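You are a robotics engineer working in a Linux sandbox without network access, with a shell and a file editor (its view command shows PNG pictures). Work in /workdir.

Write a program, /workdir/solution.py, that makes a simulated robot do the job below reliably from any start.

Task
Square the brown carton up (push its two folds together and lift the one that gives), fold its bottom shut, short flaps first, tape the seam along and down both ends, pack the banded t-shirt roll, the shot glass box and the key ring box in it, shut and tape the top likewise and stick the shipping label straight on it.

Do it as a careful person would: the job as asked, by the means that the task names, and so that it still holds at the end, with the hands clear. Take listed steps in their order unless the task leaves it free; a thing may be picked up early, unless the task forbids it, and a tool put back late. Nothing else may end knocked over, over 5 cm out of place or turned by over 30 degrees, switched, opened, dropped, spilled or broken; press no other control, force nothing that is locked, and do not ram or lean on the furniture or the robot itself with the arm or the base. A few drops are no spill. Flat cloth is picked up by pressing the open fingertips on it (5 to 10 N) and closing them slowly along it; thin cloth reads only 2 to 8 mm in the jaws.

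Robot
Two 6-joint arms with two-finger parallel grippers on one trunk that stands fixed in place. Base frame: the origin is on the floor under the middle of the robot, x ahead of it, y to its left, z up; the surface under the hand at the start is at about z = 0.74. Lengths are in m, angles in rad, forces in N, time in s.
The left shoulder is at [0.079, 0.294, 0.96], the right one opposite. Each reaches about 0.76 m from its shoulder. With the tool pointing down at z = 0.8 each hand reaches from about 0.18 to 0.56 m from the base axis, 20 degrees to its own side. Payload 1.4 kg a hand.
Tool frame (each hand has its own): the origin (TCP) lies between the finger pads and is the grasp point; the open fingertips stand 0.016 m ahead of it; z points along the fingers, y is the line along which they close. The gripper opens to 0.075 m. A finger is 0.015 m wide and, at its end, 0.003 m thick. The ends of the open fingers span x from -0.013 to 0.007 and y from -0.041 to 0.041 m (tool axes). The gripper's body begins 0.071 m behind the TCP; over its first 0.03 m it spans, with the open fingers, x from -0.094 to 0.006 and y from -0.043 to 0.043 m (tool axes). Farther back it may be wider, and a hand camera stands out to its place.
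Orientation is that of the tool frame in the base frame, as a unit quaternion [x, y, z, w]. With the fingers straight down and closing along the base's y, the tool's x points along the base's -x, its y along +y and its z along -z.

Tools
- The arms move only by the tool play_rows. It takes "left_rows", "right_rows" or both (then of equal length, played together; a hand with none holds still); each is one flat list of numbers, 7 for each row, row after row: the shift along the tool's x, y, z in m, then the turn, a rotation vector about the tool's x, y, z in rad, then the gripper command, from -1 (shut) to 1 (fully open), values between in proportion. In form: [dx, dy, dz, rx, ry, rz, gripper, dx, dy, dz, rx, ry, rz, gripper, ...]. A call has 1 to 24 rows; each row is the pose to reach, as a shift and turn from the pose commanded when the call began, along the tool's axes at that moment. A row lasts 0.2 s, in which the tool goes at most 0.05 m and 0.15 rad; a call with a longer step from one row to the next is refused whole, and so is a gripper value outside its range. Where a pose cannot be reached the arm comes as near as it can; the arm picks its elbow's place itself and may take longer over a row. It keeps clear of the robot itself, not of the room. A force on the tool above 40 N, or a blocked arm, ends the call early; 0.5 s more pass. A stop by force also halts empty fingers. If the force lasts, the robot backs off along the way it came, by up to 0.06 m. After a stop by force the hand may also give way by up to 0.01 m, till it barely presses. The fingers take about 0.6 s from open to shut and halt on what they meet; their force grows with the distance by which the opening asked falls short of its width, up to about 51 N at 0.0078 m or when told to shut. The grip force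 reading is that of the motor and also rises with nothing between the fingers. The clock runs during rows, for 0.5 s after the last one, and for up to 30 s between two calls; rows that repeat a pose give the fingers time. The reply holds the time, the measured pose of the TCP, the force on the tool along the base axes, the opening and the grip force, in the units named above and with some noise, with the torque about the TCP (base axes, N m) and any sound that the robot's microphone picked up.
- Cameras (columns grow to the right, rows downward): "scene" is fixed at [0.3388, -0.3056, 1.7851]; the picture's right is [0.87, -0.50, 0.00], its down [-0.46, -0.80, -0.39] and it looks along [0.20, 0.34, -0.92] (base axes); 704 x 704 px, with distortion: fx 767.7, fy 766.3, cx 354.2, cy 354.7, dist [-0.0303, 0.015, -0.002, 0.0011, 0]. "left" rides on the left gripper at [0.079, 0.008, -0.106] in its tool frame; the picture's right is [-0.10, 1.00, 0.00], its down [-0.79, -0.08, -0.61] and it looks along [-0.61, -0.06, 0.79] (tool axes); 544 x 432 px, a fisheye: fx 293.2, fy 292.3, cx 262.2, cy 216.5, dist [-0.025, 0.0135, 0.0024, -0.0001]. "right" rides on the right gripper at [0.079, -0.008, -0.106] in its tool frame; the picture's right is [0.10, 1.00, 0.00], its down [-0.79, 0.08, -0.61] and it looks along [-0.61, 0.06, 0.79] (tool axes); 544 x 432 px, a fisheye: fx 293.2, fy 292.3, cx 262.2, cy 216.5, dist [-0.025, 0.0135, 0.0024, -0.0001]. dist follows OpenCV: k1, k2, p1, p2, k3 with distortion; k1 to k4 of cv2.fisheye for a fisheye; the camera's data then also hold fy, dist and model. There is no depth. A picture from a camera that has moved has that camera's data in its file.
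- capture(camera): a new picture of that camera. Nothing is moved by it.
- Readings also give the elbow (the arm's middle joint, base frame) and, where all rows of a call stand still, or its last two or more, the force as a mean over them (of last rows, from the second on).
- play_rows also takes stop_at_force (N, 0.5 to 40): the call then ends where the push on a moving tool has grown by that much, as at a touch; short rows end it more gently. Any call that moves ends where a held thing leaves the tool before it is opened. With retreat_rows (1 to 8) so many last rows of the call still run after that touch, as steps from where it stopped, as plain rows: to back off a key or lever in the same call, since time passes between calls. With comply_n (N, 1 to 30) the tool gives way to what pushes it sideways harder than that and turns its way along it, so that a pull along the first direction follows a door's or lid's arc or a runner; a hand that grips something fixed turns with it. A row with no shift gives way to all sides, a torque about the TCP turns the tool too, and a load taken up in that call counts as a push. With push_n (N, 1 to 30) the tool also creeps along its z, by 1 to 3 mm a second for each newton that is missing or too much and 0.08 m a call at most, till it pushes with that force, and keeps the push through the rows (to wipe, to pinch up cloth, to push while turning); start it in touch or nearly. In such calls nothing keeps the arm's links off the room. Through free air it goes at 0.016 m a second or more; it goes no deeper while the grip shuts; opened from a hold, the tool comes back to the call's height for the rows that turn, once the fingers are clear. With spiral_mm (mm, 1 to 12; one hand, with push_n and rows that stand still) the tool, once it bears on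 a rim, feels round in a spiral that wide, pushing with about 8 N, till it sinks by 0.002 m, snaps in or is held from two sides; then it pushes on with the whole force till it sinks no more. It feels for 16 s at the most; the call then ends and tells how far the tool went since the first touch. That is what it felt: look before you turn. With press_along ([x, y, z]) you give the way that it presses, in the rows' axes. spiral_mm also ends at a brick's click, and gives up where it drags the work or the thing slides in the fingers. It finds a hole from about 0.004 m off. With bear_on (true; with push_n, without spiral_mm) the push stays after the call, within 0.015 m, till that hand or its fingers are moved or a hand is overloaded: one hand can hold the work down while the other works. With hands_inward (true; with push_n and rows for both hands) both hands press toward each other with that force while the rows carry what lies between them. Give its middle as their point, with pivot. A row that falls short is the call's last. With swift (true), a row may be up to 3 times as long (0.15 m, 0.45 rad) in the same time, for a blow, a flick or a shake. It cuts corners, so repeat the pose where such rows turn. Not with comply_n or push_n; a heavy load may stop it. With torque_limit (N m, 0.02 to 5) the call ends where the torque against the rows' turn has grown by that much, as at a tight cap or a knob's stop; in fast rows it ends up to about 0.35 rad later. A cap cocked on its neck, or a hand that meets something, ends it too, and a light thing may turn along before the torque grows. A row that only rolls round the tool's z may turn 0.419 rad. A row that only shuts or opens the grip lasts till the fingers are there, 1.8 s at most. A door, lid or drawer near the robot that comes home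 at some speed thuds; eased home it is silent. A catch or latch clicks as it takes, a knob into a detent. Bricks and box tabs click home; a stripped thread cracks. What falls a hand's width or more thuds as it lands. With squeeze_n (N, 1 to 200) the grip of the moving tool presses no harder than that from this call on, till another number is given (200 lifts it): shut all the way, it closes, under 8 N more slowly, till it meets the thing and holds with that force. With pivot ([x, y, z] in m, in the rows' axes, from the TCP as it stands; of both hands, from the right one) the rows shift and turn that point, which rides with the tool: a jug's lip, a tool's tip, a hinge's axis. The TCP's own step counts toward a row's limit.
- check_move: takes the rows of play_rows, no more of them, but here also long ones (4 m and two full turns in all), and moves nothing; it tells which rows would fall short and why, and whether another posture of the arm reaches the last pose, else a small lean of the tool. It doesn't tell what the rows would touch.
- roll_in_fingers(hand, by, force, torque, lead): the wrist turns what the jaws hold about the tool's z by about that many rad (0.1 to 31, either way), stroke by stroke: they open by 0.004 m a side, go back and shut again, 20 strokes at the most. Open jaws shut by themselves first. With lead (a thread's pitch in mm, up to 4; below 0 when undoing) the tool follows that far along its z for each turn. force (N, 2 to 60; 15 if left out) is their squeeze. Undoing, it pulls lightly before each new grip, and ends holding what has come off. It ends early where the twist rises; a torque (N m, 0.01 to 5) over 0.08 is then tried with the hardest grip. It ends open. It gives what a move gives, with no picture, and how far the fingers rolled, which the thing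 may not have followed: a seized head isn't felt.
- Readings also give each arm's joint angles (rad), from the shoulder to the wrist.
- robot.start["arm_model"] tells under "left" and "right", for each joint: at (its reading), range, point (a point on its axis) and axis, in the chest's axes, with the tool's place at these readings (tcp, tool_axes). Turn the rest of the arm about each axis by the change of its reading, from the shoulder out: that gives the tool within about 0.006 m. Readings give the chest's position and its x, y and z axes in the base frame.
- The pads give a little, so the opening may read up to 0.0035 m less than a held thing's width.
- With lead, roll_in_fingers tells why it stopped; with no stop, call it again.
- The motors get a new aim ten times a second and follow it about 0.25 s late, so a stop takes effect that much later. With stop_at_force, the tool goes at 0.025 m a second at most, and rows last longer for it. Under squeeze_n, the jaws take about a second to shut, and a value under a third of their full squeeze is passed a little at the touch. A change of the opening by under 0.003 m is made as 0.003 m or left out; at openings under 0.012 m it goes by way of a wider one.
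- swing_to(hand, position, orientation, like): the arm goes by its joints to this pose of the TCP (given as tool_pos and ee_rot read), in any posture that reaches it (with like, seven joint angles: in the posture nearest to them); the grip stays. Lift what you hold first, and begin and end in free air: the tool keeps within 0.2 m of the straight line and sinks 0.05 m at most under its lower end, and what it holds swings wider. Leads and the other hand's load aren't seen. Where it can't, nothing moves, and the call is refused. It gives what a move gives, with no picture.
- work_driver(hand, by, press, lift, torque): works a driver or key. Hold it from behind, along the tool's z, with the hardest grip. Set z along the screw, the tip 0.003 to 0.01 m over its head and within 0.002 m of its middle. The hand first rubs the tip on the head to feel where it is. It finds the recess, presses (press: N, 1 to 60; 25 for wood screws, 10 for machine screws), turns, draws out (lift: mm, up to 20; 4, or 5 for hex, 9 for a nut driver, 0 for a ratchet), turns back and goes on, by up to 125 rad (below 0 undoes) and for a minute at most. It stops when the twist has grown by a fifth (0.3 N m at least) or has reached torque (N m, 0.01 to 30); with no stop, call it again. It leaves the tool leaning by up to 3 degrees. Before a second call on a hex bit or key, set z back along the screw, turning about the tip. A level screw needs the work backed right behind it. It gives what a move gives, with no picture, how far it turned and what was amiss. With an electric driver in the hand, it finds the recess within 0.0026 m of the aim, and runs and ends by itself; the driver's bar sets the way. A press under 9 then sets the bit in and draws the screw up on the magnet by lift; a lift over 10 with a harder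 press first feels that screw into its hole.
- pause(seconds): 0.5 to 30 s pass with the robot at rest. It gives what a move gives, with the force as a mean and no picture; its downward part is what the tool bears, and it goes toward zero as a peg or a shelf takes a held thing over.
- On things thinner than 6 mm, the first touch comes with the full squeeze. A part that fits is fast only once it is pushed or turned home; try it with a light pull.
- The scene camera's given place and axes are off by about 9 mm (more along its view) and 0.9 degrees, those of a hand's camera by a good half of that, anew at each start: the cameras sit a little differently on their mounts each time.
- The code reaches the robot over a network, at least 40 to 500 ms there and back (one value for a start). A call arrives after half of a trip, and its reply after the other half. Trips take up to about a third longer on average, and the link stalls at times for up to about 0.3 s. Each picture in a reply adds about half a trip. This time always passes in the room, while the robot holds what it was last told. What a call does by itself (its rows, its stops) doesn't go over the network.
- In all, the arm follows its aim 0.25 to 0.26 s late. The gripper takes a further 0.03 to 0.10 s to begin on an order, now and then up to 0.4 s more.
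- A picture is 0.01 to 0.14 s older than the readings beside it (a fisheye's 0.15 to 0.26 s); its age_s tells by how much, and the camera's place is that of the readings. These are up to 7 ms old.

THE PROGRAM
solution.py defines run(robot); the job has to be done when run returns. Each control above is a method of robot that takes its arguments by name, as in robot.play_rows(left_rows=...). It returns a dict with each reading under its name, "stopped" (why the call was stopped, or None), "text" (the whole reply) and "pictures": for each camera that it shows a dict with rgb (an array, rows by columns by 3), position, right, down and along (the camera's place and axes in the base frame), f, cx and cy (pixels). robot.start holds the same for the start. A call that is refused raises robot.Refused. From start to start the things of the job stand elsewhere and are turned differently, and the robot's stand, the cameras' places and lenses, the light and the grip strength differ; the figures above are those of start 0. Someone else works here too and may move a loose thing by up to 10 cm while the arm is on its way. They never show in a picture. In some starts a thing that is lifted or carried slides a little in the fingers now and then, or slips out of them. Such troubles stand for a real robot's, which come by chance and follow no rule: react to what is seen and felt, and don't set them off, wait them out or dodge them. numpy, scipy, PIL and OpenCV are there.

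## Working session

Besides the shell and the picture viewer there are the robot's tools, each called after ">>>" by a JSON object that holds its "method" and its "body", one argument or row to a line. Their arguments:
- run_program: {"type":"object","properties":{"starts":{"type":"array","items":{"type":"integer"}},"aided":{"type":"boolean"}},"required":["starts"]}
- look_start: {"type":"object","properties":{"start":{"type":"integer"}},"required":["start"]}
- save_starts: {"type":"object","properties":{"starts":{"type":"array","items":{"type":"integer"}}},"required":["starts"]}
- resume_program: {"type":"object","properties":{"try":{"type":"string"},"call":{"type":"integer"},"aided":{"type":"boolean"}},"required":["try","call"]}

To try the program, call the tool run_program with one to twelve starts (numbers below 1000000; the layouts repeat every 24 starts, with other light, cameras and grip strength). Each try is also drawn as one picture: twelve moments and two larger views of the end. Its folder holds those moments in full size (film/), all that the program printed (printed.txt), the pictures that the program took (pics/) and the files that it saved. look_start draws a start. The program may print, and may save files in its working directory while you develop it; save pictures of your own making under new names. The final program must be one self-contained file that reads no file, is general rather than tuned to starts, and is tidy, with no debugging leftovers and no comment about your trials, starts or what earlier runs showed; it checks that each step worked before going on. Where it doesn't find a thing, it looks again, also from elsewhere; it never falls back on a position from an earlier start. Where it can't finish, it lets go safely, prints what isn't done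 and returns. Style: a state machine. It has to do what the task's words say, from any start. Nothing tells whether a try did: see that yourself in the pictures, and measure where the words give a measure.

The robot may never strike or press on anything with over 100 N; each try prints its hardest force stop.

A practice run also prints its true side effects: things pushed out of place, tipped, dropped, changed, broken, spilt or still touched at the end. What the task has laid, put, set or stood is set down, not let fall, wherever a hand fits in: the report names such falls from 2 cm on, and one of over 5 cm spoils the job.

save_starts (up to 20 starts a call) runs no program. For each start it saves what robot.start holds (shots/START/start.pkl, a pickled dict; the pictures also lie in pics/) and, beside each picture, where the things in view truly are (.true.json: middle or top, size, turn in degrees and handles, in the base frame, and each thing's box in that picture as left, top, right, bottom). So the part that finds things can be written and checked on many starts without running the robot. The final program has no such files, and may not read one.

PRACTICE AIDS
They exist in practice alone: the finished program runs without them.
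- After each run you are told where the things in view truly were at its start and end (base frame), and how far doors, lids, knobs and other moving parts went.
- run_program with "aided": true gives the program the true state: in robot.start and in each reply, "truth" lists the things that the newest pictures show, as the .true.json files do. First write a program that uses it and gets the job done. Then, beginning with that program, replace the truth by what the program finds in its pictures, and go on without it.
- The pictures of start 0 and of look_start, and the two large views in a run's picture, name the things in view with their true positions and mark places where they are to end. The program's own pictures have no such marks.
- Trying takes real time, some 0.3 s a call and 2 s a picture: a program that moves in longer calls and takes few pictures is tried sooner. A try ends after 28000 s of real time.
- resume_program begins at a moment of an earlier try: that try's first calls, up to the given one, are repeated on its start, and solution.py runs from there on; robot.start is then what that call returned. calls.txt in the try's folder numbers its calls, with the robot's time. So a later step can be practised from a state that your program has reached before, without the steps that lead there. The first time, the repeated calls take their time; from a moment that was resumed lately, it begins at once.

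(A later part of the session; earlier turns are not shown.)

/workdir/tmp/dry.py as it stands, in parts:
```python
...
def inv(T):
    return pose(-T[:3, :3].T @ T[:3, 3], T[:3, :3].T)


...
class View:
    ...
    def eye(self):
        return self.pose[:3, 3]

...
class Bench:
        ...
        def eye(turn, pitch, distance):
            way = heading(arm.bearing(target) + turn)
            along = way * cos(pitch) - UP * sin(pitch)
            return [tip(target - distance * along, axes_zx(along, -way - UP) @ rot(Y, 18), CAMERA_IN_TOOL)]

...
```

```bash
cd /workdir && cat src/3_things.py; cat dev/lib.py; cat dev/build; cat dev/harness.py
```

```text
# ------------------------------------------------------------------------------------------------------------ things

HALF_LONG, HALF_WIDE, HALF_HIGH, FLAP, BOARD = 0.1067, 0.0767, 0.053, 0.074, 0.0035
SHORT_FLAPS, LONG_FLAPS = (0, 2), (1, 3)
FLAT_SHEAR = 88.0


@dataclass(frozen=True)
class Carton:
    """The carton. Its frame has x along the seam and z out of the end that is being worked on.

    The sides are numbered from +x round by +y. `flaps` and `under` tell how far the flaps at this end and at the other
    are folded in; `shear` is how far the walls are from square."""
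    frame: np.ndarray
    shear: float = 0.0
    flaps: tuple = (0.0, 0.0, 0.0, 0.0)
    under: tuple = (0.0, 0.0, 0.0, 0.0)

    @property
    def standing(self):
        return self.frame[2, 2] > 0.7

    def hinge(self, k):
        """The frame of a flap's crease: x along it, y inward, z up the wall."""
        across = np.array([sin(self.shear), cos(self.shear), 0.0])
        sign = 1 if k < 2 else -1
        if k in LONG_FLAPS:
            inside, axes = sign * (HALF_WIDE - BOARD / 2) * across + 0.051 * UP, axes_zy(UP, -sign * Y)
        else:
            inside, axes = sign * (HALF_LONG - BOARD / 2) * X + 0.047 * UP, axes_zx(UP, sign * across)
        return self.frame @ pose(inside - BOARD / 2 * axes[:, 1], axes)

    def flap(self, k, angle=None):
        return self.hinge(k) @ pose(axes=rot(X, -(self.flaps[k] if angle is None else angle)))

    def folded(self, k, angle):
        return replace(self, flaps=tuple(float(angle) if i == k else a for i, a in enumerate(self.flaps)))

    def at(self, frame):
        return replace(self, frame=frame)

    def reversed(self):
        """The same carton, with the other end as the one that is being worked on."""
        order = (0, 3, 2, 1)
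        return Carton(self.frame @ pose(axes=rot(X, 180)), -self.shear, tuple(self.under[k] for k in order),
                      tuple(self.flaps[k] for k in order))

    def boxes(self, skip=None):
        """Its shape as obstacles, which may leave one flap out."""
        half = np.array([HALF_LONG + HALF_WIDE * abs(sin(self.shear)), HALF_WIDE * cos(self.shear)]) + 0.003
        shapes = [box(self.frame, [*-half, -HALF_HIGH - FLAP * cos(min(self.under))], [*half, HALF_HIGH])]
        for k in range(4):
            n = 0.105 if k in LONG_FLAPS else 0.074
            if k != skip:
                shapes.append(box(self.flap(k), [-n, -0.002, 0], [n, 0.002, FLAP]))
        return shapes


def lying(x, y, yaw, shear):
    """The carton on a long wall, with the end that is being worked on to the left of the seam's direction."""
    axes = rot(UP, yaw) @ np.column_stack([X, -UP, Y])
    return Carton(pose([x, y, TABLE + BOARD + (HALF_WIDE - BOARD / 2) * cos(shear)], axes), shear)


Good = namedtuple("Good", "size hand grip_height squeeze side lean")
GOODS = {"t-shirt roll": Good((0.15, 0.054, 0.04), "left", 0.026, 15, 0.036, 20),
         "shot glass box": Good((0.088, 0.045, 0.045), "right", 0.032, 15, 0.028, 10),
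         "key ring box": Good((0.09, 0.05, 0.026), "right", 0.024, 15, 0.028, 6)}
CARTON, GUN, LABEL = "carton", "tape gun", "label"

# The gun's frame is in the middle of its handle, with x toward the head and z up while it lies on its side.
GUN_HEIGHT, GUN_WEIGHT, HANDLE_WIDTH, ROLLER_RADIUS = TABLE + 0.029, 3.8, 0.022, 0.0125
ROLLER, ROLL_TOP, GUN_MIDDLE = np.array([[0.234, -0.033, 0.0], [0.127, 0.027, 0.024], [0.115, 0.01, 0.0]])
TAPE_GRIP = pose([0.045, 0, -0.004], axes_zx(-UP, X))
GUN_BALLS = np.array([[-0.045, 0, 0, 0.02], [-0.015, 0, 0, 0.02], [0.015, 0, 0, 0.02], [0.05, 0, 0, 0.02], [0.127, 0.027, 0, 0.058],
                      [0.1, -0.01, -0.018, 0.014], [0.19, -0.015, 0, 0.026], [0.234, -0.033, 0.014, 0.0135],
                      [0.234, -0.033, -0.014, 0.0135]])

# The label's frame is in its middle, with x away from the end that overhangs the feeder.
LABEL_HEIGHT, LABEL_LENGTH, LABEL_NIP = TABLE + 0.075, 0.114, np.array([-0.04, 0, 0])
HEIGHTS = {GUN: GUN_HEIGHT, LABEL: LABEL_HEIGHT}


def thing_boxes(name, T):
    """The shape of a loose thing, or of the label with its feeder, at a pose."""
    if name == GUN:
        return [box(T, [-0.06, -0.012, -0.029], [0.06, 0.012, 0.016]), box(T, [0.06, -0.03, -0.029], [0.185, 0.082, 0.029]),
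                box(T, [0.18, -0.047, -0.029], [0.248, 0.02, 0.029])]
    if name == LABEL:
        return [box(T, [-0.033, -0.06, -0.075], [0.085, 0.06, 0]), box(T, [-0.057, -0.038, -0.002], [0, 0.038, 0])]
    length, width, height = GOODS[name].size
    return [box(T, [-length / 2, -width / 2, 0], [length / 2, width / 2, height])]


import glob,json,pickle,os,sys,time
exec(compile("".join(open(f).read() for f in sorted(glob.glob('/workdir/src/*.py'))),'src','exec'))
np.set_printoptions(precision=3, suppress=True, linewidth=220)
def picture(p):
    p=p.replace('.png',''); d=json.load(open(p+'.json')); d['rgb']=cv2.imread(p+'.png')[...,::-1]; return d
def save(n,im,g=1): cv2.imwrite(f'/workdir/tmp/{n}.png',(255*(np.clip(im,0,255)[...,::-1]/255.)**g).astype(np.uint8))
def sheet(n,ims,cols,g=1):
    H=max(i.shape[0] for i in ims);W=max(i.shape[1] for i in ims)
    ims=[cv2.copyMakeBorder(np.ascontiguousarray(i).astype(np.uint8),0,H-i.shape[0]+2,0,W-i.shape[1]+2,0) for i in ims]
    while len(ims)%cols: ims.append(np.zeros_like(ims[0]))
    save(n,np.vstack([np.hstack(ims[k:k+cols]) for k in range(0,len(ims),cols)]),g)
def label_im(im,t): im=np.ascontiguousarray(im); cv2.putText(im,str(t),(3,12),0,0.42,(0,255,0),1); return im
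def records(d):
    out=[]
    with open(d+'/views.pkl','rb') as f:
        while True:
            try: out.append(pickle.load(f))
            except EOFError: break
    files=sorted([f for f in glob.glob(d+'/pics/*.png') if not os.path.basename(f).startswith('000')],key=lambda f:int(os.path.basename(f).split('_')[0]))
    ns=[r['n'] for r in out if r['kind']=='view']; file=dict(zip(ns[::-1],files[::-1]))
    for r in out:
        r['file']=file.get(r['n']); r['dir']=d; r['args']=[Carton(*a[1:]) if isinstance(a,tuple) and a and isinstance(a[0],str) and a[0]=='carton' else a for a in r['args']]
        r['T']={t['name'].replace('brown carton ',''):t for t in r['truth']}
    return out
def view_of(r,correction=None):
    v=View(picture(r['file']),r['blockers']); v.pose=v.given@(r['correction'] if correction is None else correction); return v
def rundirs(*ns): return [d for n in ns for d in sorted(glob.glob('/workdir/runs/%03d_*'%n),key=lambda d:int(d.split('start')[-1].split('_')[0]))]
_h=open('/workdir/dev/harness.py').read(); exec(_h[_h.index('TRUE_NAME ='):_h.index('def plain')])
def true_camera(v,T,report=False):
    """correction of the scene camera from things with truth"""
    P,U=[],[]
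    for n in (*GOODS,LABEL):
        t=true_thing(T,n)
        if t is None: continue
        sp,l=LOOKS[n].find(v,t[:2,3]-0.04,t[:2,3]+0.04)
        if l>0.75:
            z=np.median(LOOKS[n].points[:,2]); P.append([*t[:2,3],z]); U.append(v.project([sp[0],sp[1],z]))
    P,U=np.array(P),np.array(U); keep=v.pose
    def res(c):
        v.pose=v.given@pose(c[:3]*[0.006,0.006,0.012],Rotation.from_rotvec(0.009*c[3:]).as_matrix())
        return np.concatenate([((v.project(P)-U)/0.6).ravel(),c])
    r=res(least_squares(res,np.zeros(6)).x); C=inv(v.given)@v.pose; v.pose=keep
    if report: print('   true cam',len(P),'px rms %.2f'%(0.6*np.sqrt((r[:-6]**2).mean())),r[-6:])
    return C
def on_level(v,px,z):
    p=np.array([0.4,0,z])
    for _ in range(8):
        J=np.column_stack([(v.project(p+1e-4*e)-v.project(p))/1e-4 for e in (X,Y)]); p[:2]+=np.linalg.solve(J,px-v.project(p))
    return p

HANDS=("left","right"); SIDE={"left":1.0,"right":-1.0}
def load_ck(run,start,n):
    f=glob.glob('/workdir/runs/%03d_start%d/ck_%04d_*.pkl'%(run,start,n))[0]; d=pickle.load(open(f,'rb')); j=d['job']
    for k,v in j.items():
        if isinstance(v,tuple) and v and isinstance(v[0],str) and v[0]=='carton': j[k]=Carton(*v[1:])
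    j['clutter']=j['clutter'].astype(float)
    j['arms']=[Links(a['side'],a['offsets'],a['base']-np.array([0.06,0.3*a['side'],0.96])) for a in d['arms']]
    return j
#!/usr/bin/env python3
# build [run:call] [NAME=value ...]   -> dev solution.py
import sys,glob,base64,py_compile
s="".join(open(f).read() for f in sorted(glob.glob('/workdir/src/*.py')))+open('/workdir/dev/harness.py').read()
for a in sys.argv[1:]:
    if '=' in a: s+=a+"\n"
    elif a.endswith('.py'): s+=open(a).read()
    else:
        r,*st,n=a.split(':'); f=glob.glob('/workdir/runs/%03d_start%s/ck_%04d_*.pkl'%(int(r),st[0] if st else '*',int(n)))[0]
        s+='RESUME = %r\n'%base64.b64encode(open(f,'rb').read()).decode(); print('resume',f.split('/')[-2],'call',int(n),f.split('/')[-1])
open('/workdir/solution.py','w').write(s); py_compile.compile('/workdir/solution.py',doraise=True)


# =============================== DEV HARNESS ===============================
import json, time, pickle, base64, os, sys, traceback
np.set_printoptions(precision=3, suppress=True, linewidth=220)
RESUME, DRY, STOP_AT, USE_TRUTH, CHECKS = None, False, None, set(), True
_log = None
def note(*a):
    global _log
    if DRY: return print("   ", *a)
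    _log = _log or open("log.txt", "a")
    print(*[round(x, 4) if isinstance(x, float) else x for x in a], file=_log, flush=True)
class Counted:
    def __init__(self, robot, n=0):
        self._r = robot; self.n = n; self.start = robot.start; self.Refused = robot.Refused; self.truth = {}; self.truth_list = []
    def __getattr__(self, k):
        f = getattr(self._r, k)
        def call(**kw):
            self.n += 1
            out = f(**kw)
            if k == "capture":
                self.truth_list = out.get("truth") or []
                self.truth = {t["name"].replace("brown carton ", ""): t for t in self.truth_list}
            elif not DRY:
                for l in out["text"].split("\n"):
                    if l and not l.startswith(("time", "left_", "right_", "chest", "left joints", "right joints", "stops so far")): note("   >> #%d" % self.n, l[:130])
                with open("moves.txt", "a") as m:
                    for h in ("left", "right"):
                        if h + "_rows" in kw:
                            A = getattr(JOB, h); T = A.true_pose(pose(out[h + "_tool_pos"], Rotation.from_quat(out[h + "_ee_rot"]).as_matrix()))
                            print("#%d" % self.n, JOB.state, where().split(":")[0], h[0], len(kw[h + "_rows"]) // 7, "at", (1000 * T[:3, 3]).round().astype(int), "F", np.round(out[h + "_force"]).astype(int), "q", np.round(out[h + "_joint angles"], 2), "gap", out[h + "_finger_gap"], *strain(A, kw[h + "_rows"], out, T), file=m)
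            return out
        return call
def strain(A, rows, out, T):
    sent = A.sent @ pose(rows[-7:-4], Rotation.from_rotvec(rows[-4:-1]).as_matrix())
    e = 1000 * (Links(A.side).solve(sent)[0] - np.array(out[A.name + "_joint angles"])[[0, 1, 3, 4, 5, 6]]); d = 1000 * apart(sent, T)[0]
    if np.abs(e).max() <= 70 and d <= 40: return ("miss", round(1000 * apart(T, GOALS[A.name])[0]) if A.name in GOALS else "")
    return ("miss", round(1000 * apart(T, GOALS[A.name])[0]) if A.name in GOALS else "", "STRAIN", e.round().astype(int), round(d)) if np.abs(e).max() > 70 or d > 40 else ()
TRUE_NAME = {"t-shirt roll": "banded t-shirt roll", "shot glass box": "shot glass box", "key ring box": "key ring box", GUN: "red tape gun", LABEL: "shipping label"}
WALLS = ("left", "back", "right", "front")
def true_carton(T, guess=None):
    w = [T[n]["now"] for n in ("left wall", "right wall") if n in T] + [180 - T[n]["now"] for n in ("back wall",) if n in T]
    if not w and guess is None: return None
    def fit(shear):
        c = Carton(np.eye(4), shear); a, b = [], []
        for k, n in enumerate(WALLS):
            p = c.hinge(k)[:3, 3]
            for name, q, key in ((n + " top flap", p, "pivot"), (n + " bottom flap", p * [1, 1, -1], "pivot"), ("brown carton" if k == 3 else n + " wall", p * [1, 1, 0], "centre")):
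                if name in T: a.append(q); b.append(T[name][key])
        a, b = np.array(a), np.array(b)
        if len(a) < 3 or np.linalg.svd(a - a.mean(0))[1][1] < 0.02: return None
        R = Rotation.align_vectors(b - b.mean(0), a - a.mean(0))[0].as_matrix()
        return pose(b.mean(0) - R @ a.mean(0), R)
    if not w and not guess.standing: return None
    shear = w[0] - 90 if w else 0.0
    K = fit(shear)
    if K is None: return None
    c = Carton(K, shear, *[tuple(T.get("%s %s flap" % (n, e), {}).get("now", np.nan) for n in WALLS) for e in ("top", "bottom")])
    if guess is None: return c.reversed()
    half = lambda c: Carton(c.frame @ pose(axes=rot(UP, 180)), c.shear, c.flaps[2:] + c.flaps[:2], c.under[2:] + c.under[:2])
    c = min((c, half(c), c.reversed(), half(c.reversed())), key=lambda c: apart(c.frame, guess.frame)[1])
    fill = lambda a, b: tuple(float(y if np.isnan(x) else x) for x, y in zip(a, b))
    return replace(c, flaps=fill(c.flaps, guess.flaps), under=fill(c.under, guess.under))
def tidy_carton(c):
    if c is None: return None
    F = c.frame
    if c.standing: return c.at(level(*F[:3, 3], yaw_of(F)))
    return lying(*F[:2, 3], yaw_of(F), c.shear)
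def true_thing(T, name, was=None):
    t = T.get(TRUE_NAME[name])
    if t is None: return None
    if name == GUN: return level(*t["handles"][0][:2], GUN_HEIGHT, t["yaw"])
    if name == LABEL: return level(*t["centre"][:2], LABEL_HEIGHT, t["yaw"] + 90)
    yaw = t["yaw"] if was is None else yaw_of(was) + wrapped(t["yaw"] - yaw_of(was), 180)
    return level(*t["centre"][:2], TABLE, yaw)
def true_gun(T, nominal):
    t = T.get("red tape gun")
    if not t: return None
    h, c = np.array(t["handles"][0]), np.array(t["centre"])
    R = Rotation.align_vectors([unit(c - h)], [unit(nominal[:3, :3] @ [0.0935, 0.0175, 0])])[0].as_matrix()
    return pose(h, R @ nominal[:3, :3])
def show_carton(c):
    return "None" if c is None else "c %s yaw %.1f up %.2f shear %.0f flaps %s" % (c.frame[:3, 3], yaw_of(c.frame), c.frame[2, 2], c.shear, np.round(c.flaps))
def show_pose(T): return "None" if T is None else "%s yaw %.1f" % (T[:3, 3], yaw_of(T))
def versus(a, b):
    if isinstance(a, Carton): return "%s shear %.0f flaps %s" % (versus(a.frame, b.frame), a.shear - b.shear, np.round(np.subtract(a.flaps, b.flaps)))
    return "%s %.1f" % ((1000 * (a - b)[:3, 3]).round(1), wrapped(yaw_of(a) - yaw_of(b), 180))
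def plain(x): return ("carton", x.frame, x.shear, x.flaps, x.under) if isinstance(x, Carton) else x
def record(kind, view, *args):
    if DRY: return
    with open("views.pkl", "ab") as f:
        pickle.dump(dict(kind=kind, n=view.n, camera=view.name, state=JOB.state, done=JOB.steps_done, truth=view.truth_list, blockers=view.blockers,
                         correction=inv(view.given) @ view.pose, args=[plain(a) for a in args], at={a.name: a.at for a in JOB.arms}, read={a.name: a.read for a in JOB.arms},
                         opening={a.name: a.opening for a in JOB.arms}, held={a.name: a.held and tuple(a.held) for a in JOB.arms}, places=JOB.places, carton=plain(JOB.carton)), f)
def _tag(view, name):
    r = JOB.rig.robot; view.truth, view.truth_list, view.n, view.name = r.truth, r.truth_list, r.n, name
    record("view", view); return view
_scene, _wrist = Eyes.scene, Eyes.hand
Eyes.scene = lambda self: _tag(_scene(self), "scene")
Eyes.hand = lambda self, arm: _tag(_wrist(self, arm), arm.name)
_still = still_there
def still_there(view, name, place):
    record("still_there", view, name, place)
    spot, likeness = LOOKS[name].fit(view, (*place[:2, 3], yaw_of(place)), 0.4)
    note("  #%d %s still_there" % (view.n, view.name), name, round(likeness, 2), None if spot is None else ((spot - [*place[:2, 3], yaw_of(place)]) * [1000, 1000, 1]).round(1))
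    return DRY or _still(view, name, place)
_real = {n: globals().get(n) for n in ("find_flat", "find_carton", "find_held_shut", "find_thing", "gun_grip", "label_error")}
def _both(key, name, view, args, true, show):
    record(name, view, *args)
    found, t0 = None, time.process_time()
    if _real[name] and key not in USE_TRUTH: found = _real[name](view, *args)
    head = ["  #%d %s %s" % (view.n, view.name, name), *[a for a in args if isinstance(a, str)]]
    if key in USE_TRUTH:
        if not DRY: note(*head, "true:", show(true))
        return true
    note(*head, show(found), *(["| off", versus(found, true)] if true is not None and found is not None and not DRY else []), "(%.1fs)" % (time.process_time() - t0))
    return found
def find_flat(view, *a): return _both("flat", "find_flat", view, a, tidy_carton(true_carton(view.truth)), show_carton)
def find_carton(view, guess, *a): return _both("carton", "find_carton", view, (guess, *a), tidy_carton(true_carton(view.truth, guess)), show_carton)
def find_held_shut(view, guess): return guess if DRY else _both("carton", "find_held_shut", view, (guess,), tidy_carton(true_carton(view.truth, guess)), show_carton)
def find_thing(view, name, was=None, *a): return _both("thing", "find_thing", view, (name, was, *a), true_thing(view.truth, name, was), show_pose)
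def gun_grip(view, tool):
    record("gun_grip", view, tool)
    g = TAPE_GRIP if DRY else _real["gun_grip"](view, tool)
    note("  #%d gun_grip: roller off" % view.n, (1000 * (apply(TAPE_GRIP @ inv(g), ROLLER) - ROLLER)).round(1))
    return g
def label_error(view, frame, *a):
    record("label_error", view, frame, *a)
    return (None if JOB.state == "label" else np.eye(4)) if DRY else _real["label_error"](view, frame, *a)
_seam = seam_taped
def seam_taped(view, carton): return 1.0 if DRY else _seam(view, carton)
def check(tag, S=None):
    if DRY or not CHECKS: return
    view = JOB.eyes.scene(); record("check", view, tag, JOB.carton)
    T = view.truth
    if not T: return note("  check", tag, "#%d" % view.n)
    c = true_carton(T, JOB.carton); extra = ""
    if S is not None and c is not None and JOB.left.held:
        G = true_gun(T, JOB.left.at @ inv(JOB.left.held.grip))
        if G is not None: extra = "true roller %s" % np.round(1000 * apply(inv(raised(c.frame, HALF_HIGH)) @ G, ROLLER))
    note("  check", tag, "#%d" % view.n, show_carton(c), extra)
def where():
    f, out = sys._getframe(), []
    while f and f.f_code.co_name != JOB.state: out.append(f.f_code.co_name); f = f.f_back
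    return "%s:%s" % (f and f.f_lineno, "<".join(n for n in out[2:] if n not in ("go", "move", "play", "_play_dbg", "_ideal", "dry_check"))[-40:])
_play = Rig.play
GOALS = {}
def _play_dbg(self, paths, pushes=None, **o):
    GOALS.update({h.name: p[-1] for h, p in paths.items()})
    for h, p in paths.items():
        r = h.reach(np.array(p))
        if r.min() < 0.02: note("!!REACH", JOB.state, where(), h.name, round(r.min(), 2), h.solve(p[int(np.argmin(r))])[0], p[int(np.argmin(r))][:3, 3])
    if DRY: dry_check(self, paths)
    return _play(self, paths, pushes, **o)
Rig.play = _play_dbg
class Stop(Exception): pass
def snapshot(job):
    d = {k: plain(v) for k, v in vars(job).items() if k not in ("rig", "eyes", "view", "setbacks", "arms", "left", "right")}
    d["clutter"] = job.clutter.astype(np.float16)
    arms = [dict({k: v for k, v in vars(a).items() if k not in ("rig", "other")}, load=tuple(a.load), held=a.held and tuple(a.held)) for a in job.arms]
    v = job.eyes.last
    cam = v and dict(position=v.given[:3, 3], right=v.given[:3, 0], down=v.given[:3, 1], along=v.given[:3, 2], f=v.focal[0], fy=v.focal[1], cx=v.centre[0], cy=v.centre[1], dist=list(v.lens), shape=v.rgb.shape)
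    return dict(n=job.rig.robot.n, job=d, arms=arms, last={k: v for k, v in job.rig.last.items() if k not in ("pictures", "truth", "arm_model")}, cam=cam, numbers=job.eyes.calibration.numbers)
def restore(job, d):
    for k, v in d["job"].items(): setattr(job, k, Carton(*v[1:]) if isinstance(v, tuple) and v and isinstance(v[0], str) and v[0] == "carton" else v)
    job.clutter = job.clutter.astype(float); job.rig.robot.n = d["n"]; job.eyes.calibration = Calibration(d["numbers"])
    for a, v in zip(job.arms, d["arms"]): vars(a).update(v, load=Load(*v["load"]), held=v["held"] and Held(*v["held"]))
    if d["cam"]: job.eyes.last = job.eyes.calibration.correct(View(dict(d["cam"], rgb=np.zeros(d["cam"]["shape"]))))
_step = Job.step
def _step_dbg(self):
    n = self.rig.robot.n
    if not DRY: pickle.dump(snapshot(self), open("ck_%04d_%s.pkl" % (n, self.state), "wb"))
    if STOP_AT and (self.state, self.steps_done) == STOP_AT or self.state == STOP_AT: raise Stop()
    note("== %s #%d t=%.0f" % (self.state, n, self.rig.last["time"]))
    try: _step(self)
    except Trouble as t:
        note("** TROUBLE", self.state, "#%d" % self.rig.robot.n, str(t)[:200], ["%s:%d" % (f.name, f.lineno) for f in traceback.extract_tb(sys.exc_info()[2])][2:5]); self.troubles = getattr(self, "troubles", 0) + 1
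        if self.troubles > MAX_TROUBLES: check("trouble"); raise Stop()
        raise
Job.step = _step_dbg
MAX_TROUBLES = 99
def run(robot):
    global JOB
    counted = Counted(robot)
    if RESUME:
        d = pickle.loads(base64.b64decode(RESUME)); counted.start = dict(d["last"], pictures={"scene": dict(d["cam"], rgb=np.zeros(d["cam"]["shape"]))})
    JOB = Job(counted)
    if RESUME: restore(JOB, d)
    try: JOB.run()
    except Stop: pass
    except Exception: note(traceback.format_exc()); raise
    note("== END", JOB.state, "#%d t=%.0f" % (counted.n, JOB.rig.last["time"]))

def at_state(name):
    global restore
    r = restore
    def restore(job, d): r(job, d); job.state = name
```

```bash
cd /workdir && cat > solution.py <<'EOF'
def run(robot):
    s = robot.start
    print(s["text"])
    print({k: v for k, v in s.items() if k not in ("pictures", "text", "arm_model", "truth")})
EOF
```

```text
(no output)
```

>>> {"method": "resume_program", "body": {
  "try": "118_start310",
  "call": 336
}}

```text
start 310: the program ran to its end; ended at 719 s after 0 calls; force stops 0; side effects: none; picture: runs/123_start310/film.png
truly, at the start (base frame, m): banded t-shirt roll middle [0.267, 0.275, 0.76], turned 89.0 degrees; brown carton inside top [0.472, 0.141, 0.818], turned -113.0 degrees; shot glass box middle [0.496, -0.223, 0.762], turned -95.0 degrees; key ring box middle [0.357, -0.139, 0.753], turned -72.0 degrees; shipping label middle [0.595, -0.177, 0.815], turned -110.0 degrees; brown carton left bottom flap middle [0.446, 0.184, 0.748], turned to 0.0 degrees (shut 90.0, open 0.0); brown carton front bottom flap middle [0.431, 0.158, 0.742], turned to 0.0 degrees (shut 90.0, open 0.0); silicone wrap middle [0.422, -0.398, 0.772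], turned -90.0 degrees; brown carton back bottom flap middle [0.373, 0.02, 0.751], turned to 0.0 degrees (shut 90.0, open 0.0); silicone wrap middle [0.422, -0.315, 0.772], turned -90.0 degrees; brown carton left wall middle [0.525, 0.151, 0.748], turned to 2.0 degrees (shut 90.0, open 0.0); brown carton right bottom flap middle [0.365, -0.009, 0.744], turned to -0.0 degrees (shut 90.0, open 0.0); silicone wrap middle [0.505, -0.398, 0.772], turned -90.0 degrees; oven rack middle [0.482, -0.54, 0.799], turned -90.0 degrees; brown carton back wall middle [0.455, -0.015, 0.751], turned to 178.0 degrees (shut 90.0, open 0.0); white shot glass middle [0.417, -0.676, 0.78], turned -90.0 degrees
truly, at the end (base frame, m): brown carton middle [0.335, 0.101, 0.792], turned 9.0 degrees; banded t-shirt roll middle [0.225, 0.225, 0.76], turned 89.0 degrees; brown carton inside top [0.347, 0.026, 0.748], turned 9.0 degrees; shot glass box middle [0.283, -0.32, 0.762], turned 0.0 degrees; key ring box middle [0.261, -0.419, 0.753], turned 45.0 degrees; shipping label middle [0.595, -0.177, 0.815], turned -110.0 degrees; brown carton front top flap middle [0.335, 0.101, 0.881], turned to 0.5 degrees (shut 90.0, open 0.0); brown carton front bottom flap middle [0.341, 0.064, 0.742], turned to 90.2 degrees (shut 90.0, open 0.0); brown carton left wall middle [0.243, 0.008, 0.792], turned to 89.4 degrees (shut 90.0, open 0.0); brown carton left top flap middle [0.243, 0.008, 0.877], turned to 0.0 degrees (shut 90.0, open 0.0); brown carton left bottom flap middle [0.28, 0.015, 0.746], turned to 89.9 degrees (shut 90.0, open 0.0); silicone wrap middle [0.422, -0.315, 0.772], turned -90.0 degrees; brown carton right bottom flap middle [0.416, 0.036, 0.746], turned to 89.9 degrees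 (shut 90.0, open 0.0); silicone wrap middle [0.422, -0.398, 0.772], turned -90.0 degrees; brown carton back bottom flap middle [0.355, -0.012, 0.742], turned to 90.1 degrees (shut 90.0, open 0.0); brown carton back top flap middle [0.361, -0.05, 0.881], turned to 0.7 degrees (shut 90.0, open 0.0)
truly, parts that move: brown carton left bottom flap turns from 90 (shut) to 0 (open) degrees: 0 at the start, -2.2 to 101 on the way, 89.9 at the end; brown carton front bottom flap turns from 90 (shut) to 0 (open) degrees: 0 at the start, -9.3 to 90.3 on the way, 90.2 at the end; brown carton back bottom flap turns from 90 (shut) to 0 (open) degrees: 0 at the start, -12.9 to 90.3 on the way, 90.1 at the end; brown carton left wall turns from 90 (shut) to 0 (open) degrees: 2 at the start, 2 to 135 on the way, 89.4 at the end; brown carton right bottom flap turns from 90 (shut) to 0 (open) degrees: -0 at the start, -0 to 93.4 on the way, 89.9 at the end; brown carton back wall turns from 90 (shut) to 0 (open) degrees: 178 at the start, 45 to 178 on the way, 90.6 at the end; brown carton right wall turns from 90 (shut) to 0 (open) degrees: 2 at the start, 2 to 135 on the way, 89.4 at the end; brown carton right top flap turns from 90 (shut) to 0 (open) degrees: -0 at the start, -0 to 0.1 on the way, 0.1 at the end
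time: 719.1
left_tool_pos: [0.2235, 0.2372, 0.8185]
left_ee_rot: [0.711, 0.698, 0.03, -0.072]
left_force: [0.3, 0.8, 2.9]
left_ft_torque: [-0.01, 0.12, 0.0]
left_finger_gap: 0.0734
left_grasp_force: 0.2
left_joint angles: [0.648, 0.086, 0.0, 2.482, 0.707, 1.651, -0.935]
left_elbow: [0.0941, 0.2742, 1.2229]
left hand out of reach, approached as far as the arm can: row 2 (row 2: the arm would meet the robot's body; short by 0.019 m and 0.0 rad)
right_tool_pos: [0.2926, -0.3017, 1.0026]
right_ee_rot: [-0.019, 0.991, -0.002, 0.133]
right_force: [0.9, -0.3, 0.5]
right_ft_torque: [-0.01, -0.02, 0.0]
right_finger_gap: 0.0201
right_grasp_force: 0.1
right_joint angles: [0.0, -0.225, 0.0, 1.923, 1.176, 1.571, -0.038]
right_elbow: [0.0211, -0.3001, 1.217]
left joints allow a turn about the tool's z of: [0.0, -3.316]
chest position: [0.0002, -0.0001, 0.9598]
chest axes: [[1.0, 0.0, 0.0], [0.0, 1.0, 0.0], [0.0, 0.0, 1.0]]
{'stopped': None, 'time': 719.1, 'left_tool_pos': [0.2235, 0.2372, 0.8185], 'left_ee_rot': [0.711, 0.698, 0.03, -0.072], 'left_force': [0.3, 0.8, 2.9], 'left_ft_torque': [-0.01, 0.12, 0.0], 'left_finger_gap': 0.0734, 'left_grasp_force': 0.2, 'left_joint angles': [0.648, 0.086, 0.0, 2.482, 0.707, 1.651, -0.935], 'left_elbow': [0.0941, 0.2742, 1.2229], 'left hand out of reach, approached as far as the arm can': "row 2 (row 2: the arm would meet the robot's body; short by 0.019 m and 0.0 rad)", 'right_tool_pos': [0.2926, -0.3017, 1.0026], 'right_ee_rot': [-0.019, 0.991, -0.002, 0.133], 'right_force': [0.9, -0.3, 0.5], 'right_ft_torque': [-0.01, -0.02, 0.0], 'right_finger_gap': 0.0201, 'right_grasp_force': 0.1, 'right_joint angles': [0.0, -0.225, 0.0, 1.923, 1.176, 1.571, -0.038], 'right_elbow': [0.0211, -0.3001, 1.217], "left joints allow a turn about the tool's z of":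 [0.0, -3.316], 'chest position': [0.0002, -0.0001, 0.9598], 'chest axes': [[1.0, 0.0, 0.0], [0.0, 1.0, 0.0], [0.0, 0.0, 1.0]]}
```

```bash
cd /workdir && cat > solution.py <<'EOF'
import numpy as np
from scipy.spatial.transform import Rotation as R
def run(robot):
    s = robot.start
    def P(p, M):
        T = np.eye(4); T[:3, :3] = M; T[:3, 3] = p; return T
    robot.swing_to(hand="left", position=[0.3, 0.28, 0.9], orientation=[0.707, 0.707, 0, 0])
    T0 = P([0.3, 0.28, 0.9], R.from_quat([0.707, 0.707, 0, 0]).as_matrix())
    DOWN = np.diag([-1., 1, -1])
    def ok(T, g):
        D = np.linalg.inv(T0) @ T
        r = robot.check_move(left_rows=[float(v) for v in (*D[:3, 3], *R.from_matrix(D[:3, :3]).as_rotvec(), g)])
        return r["text"]
    print(ok(P([0.225, 0.24, 0.77], R.from_euler("z", -90, degrees=True).as_matrix() @ DOWN), 1))
    print(ok(P([0.3, 0.24, 0.77], R.from_euler("z", -90, degrees=True).as_matrix() @ DOWN), 1))
    for shut in (0, 1):
        if shut: robot.play_rows(left_rows=[0, 0, 0, 0, 0, 0, -1] * 5)
        for y in (0.24, 0.34):
            for yaw in (-90, -45, 0, 45, 90):
                lo, hi = 0.17, 0.33
                for _ in range(6):
                    m = (lo + hi) / 2
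                    t = ok(P([m, y, 0.77], R.from_euler("z", yaw, degrees=True).as_matrix() @ DOWN), -1 if shut else 1)
                    if "short" in t and "no row" not in t.lower(): lo, why = m, t
                    else: hi = m
                print(shut, y, yaw, round(hi, 3), why[:140].replace("\n", " ") if lo > 0.17 else "")
EOF
```

```text
(no output)
```

>>> {"method": "resume_program", "body": {
  "try": "118_start310",
  "call": 336
}}

```text
start 310: the program ran to its end; ended at 754 s after 124 calls; force stops 0; side effects: none; picture: runs/124_start310/film.png
truly, at the start (base frame, m): banded t-shirt roll middle [0.267, 0.275, 0.76], turned 89.0 degrees; brown carton inside top [0.472, 0.141, 0.818], turned -113.0 degrees; shot glass box middle [0.496, -0.223, 0.762], turned -95.0 degrees; key ring box middle [0.357, -0.139, 0.753], turned -72.0 degrees; shipping label middle [0.595, -0.177, 0.815], turned -110.0 degrees; brown carton left bottom flap middle [0.446, 0.184, 0.748], turned to 0.0 degrees (shut 90.0, open 0.0); brown carton front bottom flap middle [0.431, 0.158, 0.742], turned to 0.0 degrees (shut 90.0, open 0.0); silicone wrap middle [0.422, -0.398, 0.772], turned -90.0 degrees; brown carton back bottom flap middle [0.373, 0.02, 0.751], turned to 0.0 degrees (shut 90.0, open 0.0); silicone wrap middle [0.422, -0.315, 0.772], turned -90.0 degrees; brown carton left wall middle [0.525, 0.151, 0.748], turned to 2.0 degrees (shut 90.0, open 0.0); brown carton right bottom flap middle [0.365, -0.009, 0.744], turned to -0.0 degrees (shut 90.0, open 0.0); silicone wrap middle [0.505, -0.398, 0.772], turned -90.0 degrees; oven rack middle [0.482, -0.54, 0.799], turned -90.0 degrees; brown carton back wall middle [0.455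, -0.015, 0.751], turned to 178.0 degrees (shut 90.0, open 0.0); white shot glass middle [0.417, -0.676, 0.78], turned -90.0 degrees
truly, at the end (base frame, m): brown carton middle [0.335, 0.101, 0.792], turned 9.0 degrees; banded t-shirt roll middle [0.225, 0.225, 0.76], turned 89.0 degrees; brown carton inside top [0.347, 0.026, 0.748], turned 9.0 degrees; shot glass box middle [0.283, -0.32, 0.762], turned 0.0 degrees; key ring box middle [0.261, -0.419, 0.753], turned 45.0 degrees; shipping label middle [0.595, -0.177, 0.815], turned -110.0 degrees; brown carton front top flap middle [0.335, 0.101, 0.881], turned to 0.5 degrees (shut 90.0, open 0.0); silicone wrap middle [0.422, -0.315, 0.772], turned -90.0 degrees; brown carton front bottom flap middle [0.341, 0.064, 0.742], turned to 90.2 degrees (shut 90.0, open 0.0); brown carton left top flap middle [0.243, 0.008, 0.877], turned to 0.0 degrees (shut 90.0, open 0.0); red tape gun middle [0.505, 0.375, 0.769], turned 79.0 degrees; brown carton right top flap middle [0.453, 0.043, 0.877], turned to 0.1 degrees (shut 90.0, open 0.0); silicone wrap middle [0.422, -0.398, 0.772], turned -90.0 degrees; brown carton back top flap middle [0.361, -0.05, 0.881], turned to 0.7 degrees (shut 90.0, open 0.0); brown carton left wall middle [0.243, 0.008, 0.792], turned to 89.4 degrees (shut 90.0, open 0.0); brown carton right wall middle [0.453, 0.043, 0.792], turned to 89.4 degrees (shut 90.0, open 0.0)
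truly, parts that move: brown carton left bottom flap turns from 90 (shut) to 0 (open) degrees: 0 at the start, 0 to 89.9 on the way, 89.9 at the end; brown carton front bottom flap turns from 90 (shut) to 0 (open) degrees: 0 at the start, 0 to 90.2 on the way, 90.2 at the end; brown carton back bottom flap turns from 90 (shut) to 0 (open) degrees: 0 at the start, 0 to 90.1 on the way, 90.1 at the end; brown carton left wall turns from 90 (shut) to 0 (open) degrees: 2 at the start, 2 to 89.4 on the way, 89.4 at the end; brown carton right bottom flap turns from 90 (shut) to 0 (open) degrees: -0 at the start, -0 to 89.9 on the way, 89.9 at the end; brown carton back wall turns from 90 (shut) to 0 (open) degrees: 178 at the start, 178 to 178 on the way, 178 at the end; brown carton front top flap turns from 90 (shut) to 0 (open) degrees: 0.5 at the start, 0.5 to 0.5 on the way, 0.5 at the end; brown carton left top flap turns from 90 (shut) to 0 (open) degrees: 0 at the start, 0 to 0 on the way, 0 at the end
5 left hand would fall short: row 1 (row 1: the arm would meet the robot's body; short by 0.007 m and 0.14 rad; no clear posture reaches the l
0 0.34 -90 0.228 left hand would fall short: row 1 (row 1: the arm would meet the robot's body; short by 0.004 m and 0.0 rad; no clear posture reaches the la
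0 0.34 -45 0.213 left hand would fall short: row 1 (row 1: the arm would meet the robot's body; short by 0.006 m and 0.035 rad; no clear posture reaches the 
0 0.34 0 0.198 left hand would fall short: row 1 (row 1: the arm would meet the robot's body; short by 0.003 m and 0.035 rad; no clear posture reaches the 
0 0.34 45 0.21 left hand would fall short: row 1 (row 1: the arm would meet the robot's body; short by 0.004 m and 0.052 rad; no clear posture reaches the 
0 0.34 90 0.225 left hand would fall short: row 1 (row 1: the arm would meet the robot's body; short by 0.007 m and 0.14 rad; no clear posture reaches the l
1 0.24 -90 0.208 left hand would fall short: row 1 (row 1: the arm would meet the robot's body; short by 0.004 m and 0.0 rad; no clear posture reaches the la
1 0.24 -45 0.193 left hand would fall short: row 1 (row 1: the arm would meet the robot's body; short by 0.006 m and 0.035 rad; no clear posture reaches the 
1 0.24 0 0.195 left hand would fall short: row 1 (row 1: the arm would meet the robot's body; short by 0.003 m and 0.035 rad; no clear posture reaches the 
1 0.24 45 0.193 left hand would fall short: row 1 (row 1: the arm would meet the robot's body; short by 0.005 m and 0.07 rad; no clear posture reaches the l
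1 0.24 90 0.208 left hand would fall short: row 1 (row 1: the arm would meet the robot's body; short by 0.003 m and 0.052 rad; no clear posture reaches the 
1 0.34 -90 0.208 left hand would fall short: row 1 (row 1: the arm would meet the robot's body; short by 0.004 m and 0.0 rad; no clear posture reaches the la
1 0.34 -45 0.193 left hand would fall short: row 1 (row 1: the arm would meet the robot's body; short by 0.006 m and 0.035 rad; no clear posture reaches the 
1 0.34 0 0.198 left hand would fall short: row 1 (row 1: the arm would meet the robot's body; short by 0.003 m and 0.035 rad; no clear posture reaches the 
1 0.34 45 0.193 left hand would fall short: row 1 (row 1: the arm would meet the robot's body; short by 0.005 m and 0.07 rad; no clear posture reaches the l
1 0.34 90 0.208 left hand would fall short: row 1 (row 1: the arm would meet the robot's body; short by 0.003 m and 0.052 rad; no clear posture reaches the
```

```bash
cd /workdir && cat > solution.py <<'EOF'
import numpy as np
from scipy.spatial.transform import Rotation as R
def run(robot):
    def P(p, M):
        T = np.eye(4); T[:3, :3] = M; T[:3, 3] = p; return T
    robot.swing_to(hand="left", position=[0.3, 0.28, 0.9], orientation=[0.707, 0.707, 0, 0])
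    T0 = P([0.3, 0.28, 0.9], R.from_quat([0.707, 0.707, 0, 0]).as_matrix())
    DOWN = np.diag([-1., 1, -1])
    def ok(T, g):
        D = np.linalg.inv(T0) @ T
        r = robot.check_move(left_rows=[float(v) for v in (*D[:3, 3], *R.from_matrix(D[:3, :3]).as_rotvec(), g)])
        return r["text"]
    for g in (1, 0.7, 0, -1):
        robot.play_rows(left_rows=[0, 0, 0, 0, 0, 0, g] * 5)
        out = []
        for z, tilt, lean in ((0.766, 0, 0), (0.766, 10, 0), (0.766, 18, 0), (0.766, 28, 0), (0.766, -10, 0), (0.766, 0, 20), (0.766, 0, -20), (0.8, 0, 0), (0.83, 0, 0), (0.85, 0, 0)):
            lo, hi = 0.16, 0.288
            for _ in range(6):
                m = (lo + hi) / 2
                t = ok(P([m, 0.24, z], R.from_euler("y", tilt, degrees=True).as_matrix() @ R.from_euler("x", lean, degrees=True).as_matrix() @ R.from_euler("z", -90, degrees=True).as_matrix() @ DOWN), g)
                if "fall short" in t and "no row" not in t.lower(): lo, why = m, t
                else: hi = m
            out.append(round(hi, 3))
        print(g, out)
EOF
```

```text
(no output)
```

>>> {"method": "resume_program", "body": {
  "try": "118_start310",
  "call": 336
}}

```text
start 310: the program ran to its end; ended at 790 s after 245 calls; force stops 0; side effects: none; picture: runs/125_start310/film.png
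truly, at the start (base frame, m): banded t-shirt roll middle [0.267, 0.275, 0.76], turned 89.0 degrees; brown carton inside top [0.472, 0.141, 0.818], turned -113.0 degrees; shot glass box middle [0.496, -0.223, 0.762], turned -95.0 degrees; key ring box middle [0.357, -0.139, 0.753], turned -72.0 degrees; shipping label middle [0.595, -0.177, 0.815], turned -110.0 degrees; brown carton left bottom flap middle [0.446, 0.184, 0.748], turned to 0.0 degrees (shut 90.0, open 0.0); brown carton front bottom flap middle [0.431, 0.158, 0.742], turned to 0.0 degrees (shut 90.0, open 0.0); silicone wrap middle [0.422, -0.398, 0.772], turned -90.0 degrees; brown carton back bottom flap middle [0.373, 0.02, 0.751], turned to 0.0 degrees (shut 90.0, open 0.0); silicone wrap middle [0.422, -0.315, 0.772], turned -90.0 degrees; brown carton left wall middle [0.525, 0.151, 0.748], turned to 2.0 degrees (shut 90.0, open 0.0); brown carton right bottom flap middle [0.365, -0.009, 0.744], turned to -0.0 degrees (shut 90.0, open 0.0); silicone wrap middle [0.505, -0.398, 0.772], turned -90.0 degrees; oven rack middle [0.482, -0.54, 0.799], turned -90.0 degrees; brown carton back wall middle [0.455, -0.015, 0.751], turned to 178.0 degrees (shut 90.0, open 0.0); white shot glass middle [0.417, -0.676, 0.78], turned -90.0 degrees
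truly, at the end (base frame, m): brown carton middle [0.335, 0.101, 0.792], turned 9.0 degrees; banded t-shirt roll middle [0.225, 0.225, 0.76], turned 89.0 degrees; brown carton inside top [0.347, 0.026, 0.748], turned 9.0 degrees; shot glass box middle [0.283, -0.32, 0.762], turned 0.0 degrees; key ring box middle [0.261, -0.419, 0.753], turned 45.0 degrees; shipping label middle [0.595, -0.177, 0.815], turned -110.0 degrees; brown carton front top flap middle [0.335, 0.101, 0.881], turned to 0.5 degrees (shut 90.0, open 0.0); silicone wrap middle [0.422, -0.315, 0.772], turned -90.0 degrees; brown carton front bottom flap middle [0.341, 0.064, 0.742], turned to 90.2 degrees (shut 90.0, open 0.0); brown carton left top flap middle [0.243, 0.008, 0.877], turned to 0.0 degrees (shut 90.0, open 0.0); red tape gun middle [0.505, 0.375, 0.769], turned 79.0 degrees; brown carton right top flap middle [0.453, 0.043, 0.877], turned to 0.1 degrees (shut 90.0, open 0.0); silicone wrap middle [0.422, -0.398, 0.772], turned -90.0 degrees; brown carton back top flap middle [0.361, -0.05, 0.881], turned to 0.7 degrees (shut 90.0, open 0.0); brown carton left wall middle [0.243, 0.008, 0.792], turned to 89.4 degrees (shut 90.0, open 0.0); brown carton right wall middle [0.453, 0.043, 0.792], turned to 89.4 degrees (shut 90.0, open 0.0)
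truly, parts that move: brown carton left bottom flap turns from 90 (shut) to 0 (open) degrees: 0 at the start, 0 to 89.9 on the way, 89.9 at the end; brown carton front bottom flap turns from 90 (shut) to 0 (open) degrees: 0 at the start, 0 to 90.2 on the way, 90.2 at the end; brown carton back bottom flap turns from 90 (shut) to 0 (open) degrees: 0 at the start, 0 to 90.1 on the way, 90.1 at the end; brown carton left wall turns from 90 (shut) to 0 (open) degrees: 2 at the start, 2 to 89.4 on the way, 89.4 at the end; brown carton right bottom flap turns from 90 (shut) to 0 (open) degrees: -0 at the start, -0 to 89.9 on the way, 89.9 at the end; brown carton back wall turns from 90 (shut) to 0 (open) degrees: 178 at the start, 178 to 178 on the way, 178 at the end; brown carton front top flap turns from 90 (shut) to 0 (open) degrees: 0.5 at the start, 0.5 to 0.5 on the way, 0.5 at the end; brown carton left top flap turns from 90 (shut) to 0 (open) degrees: 0 at the start, 0 to 0 on the way, 0 at the end
1 [0.226, 0.216, 0.206, 0.198, 0.238, 0.226, 0.226, 0.226, 0.214, 0.206]
0.7 [0.222, 0.21, 0.202, 0.194, 0.232, 0.222, 0.222, 0.222, 0.208, 0.202]
0 [0.208, 0.198, 0.188, 0.182, 0.22, 0.208, 0.208, 0.21, 0.196, 0.188]
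-1 [0.206, 0.194, 0.182, 0.168, 0.22, 0.206, 0.2, 0.188, 0.176, 0.17]
```

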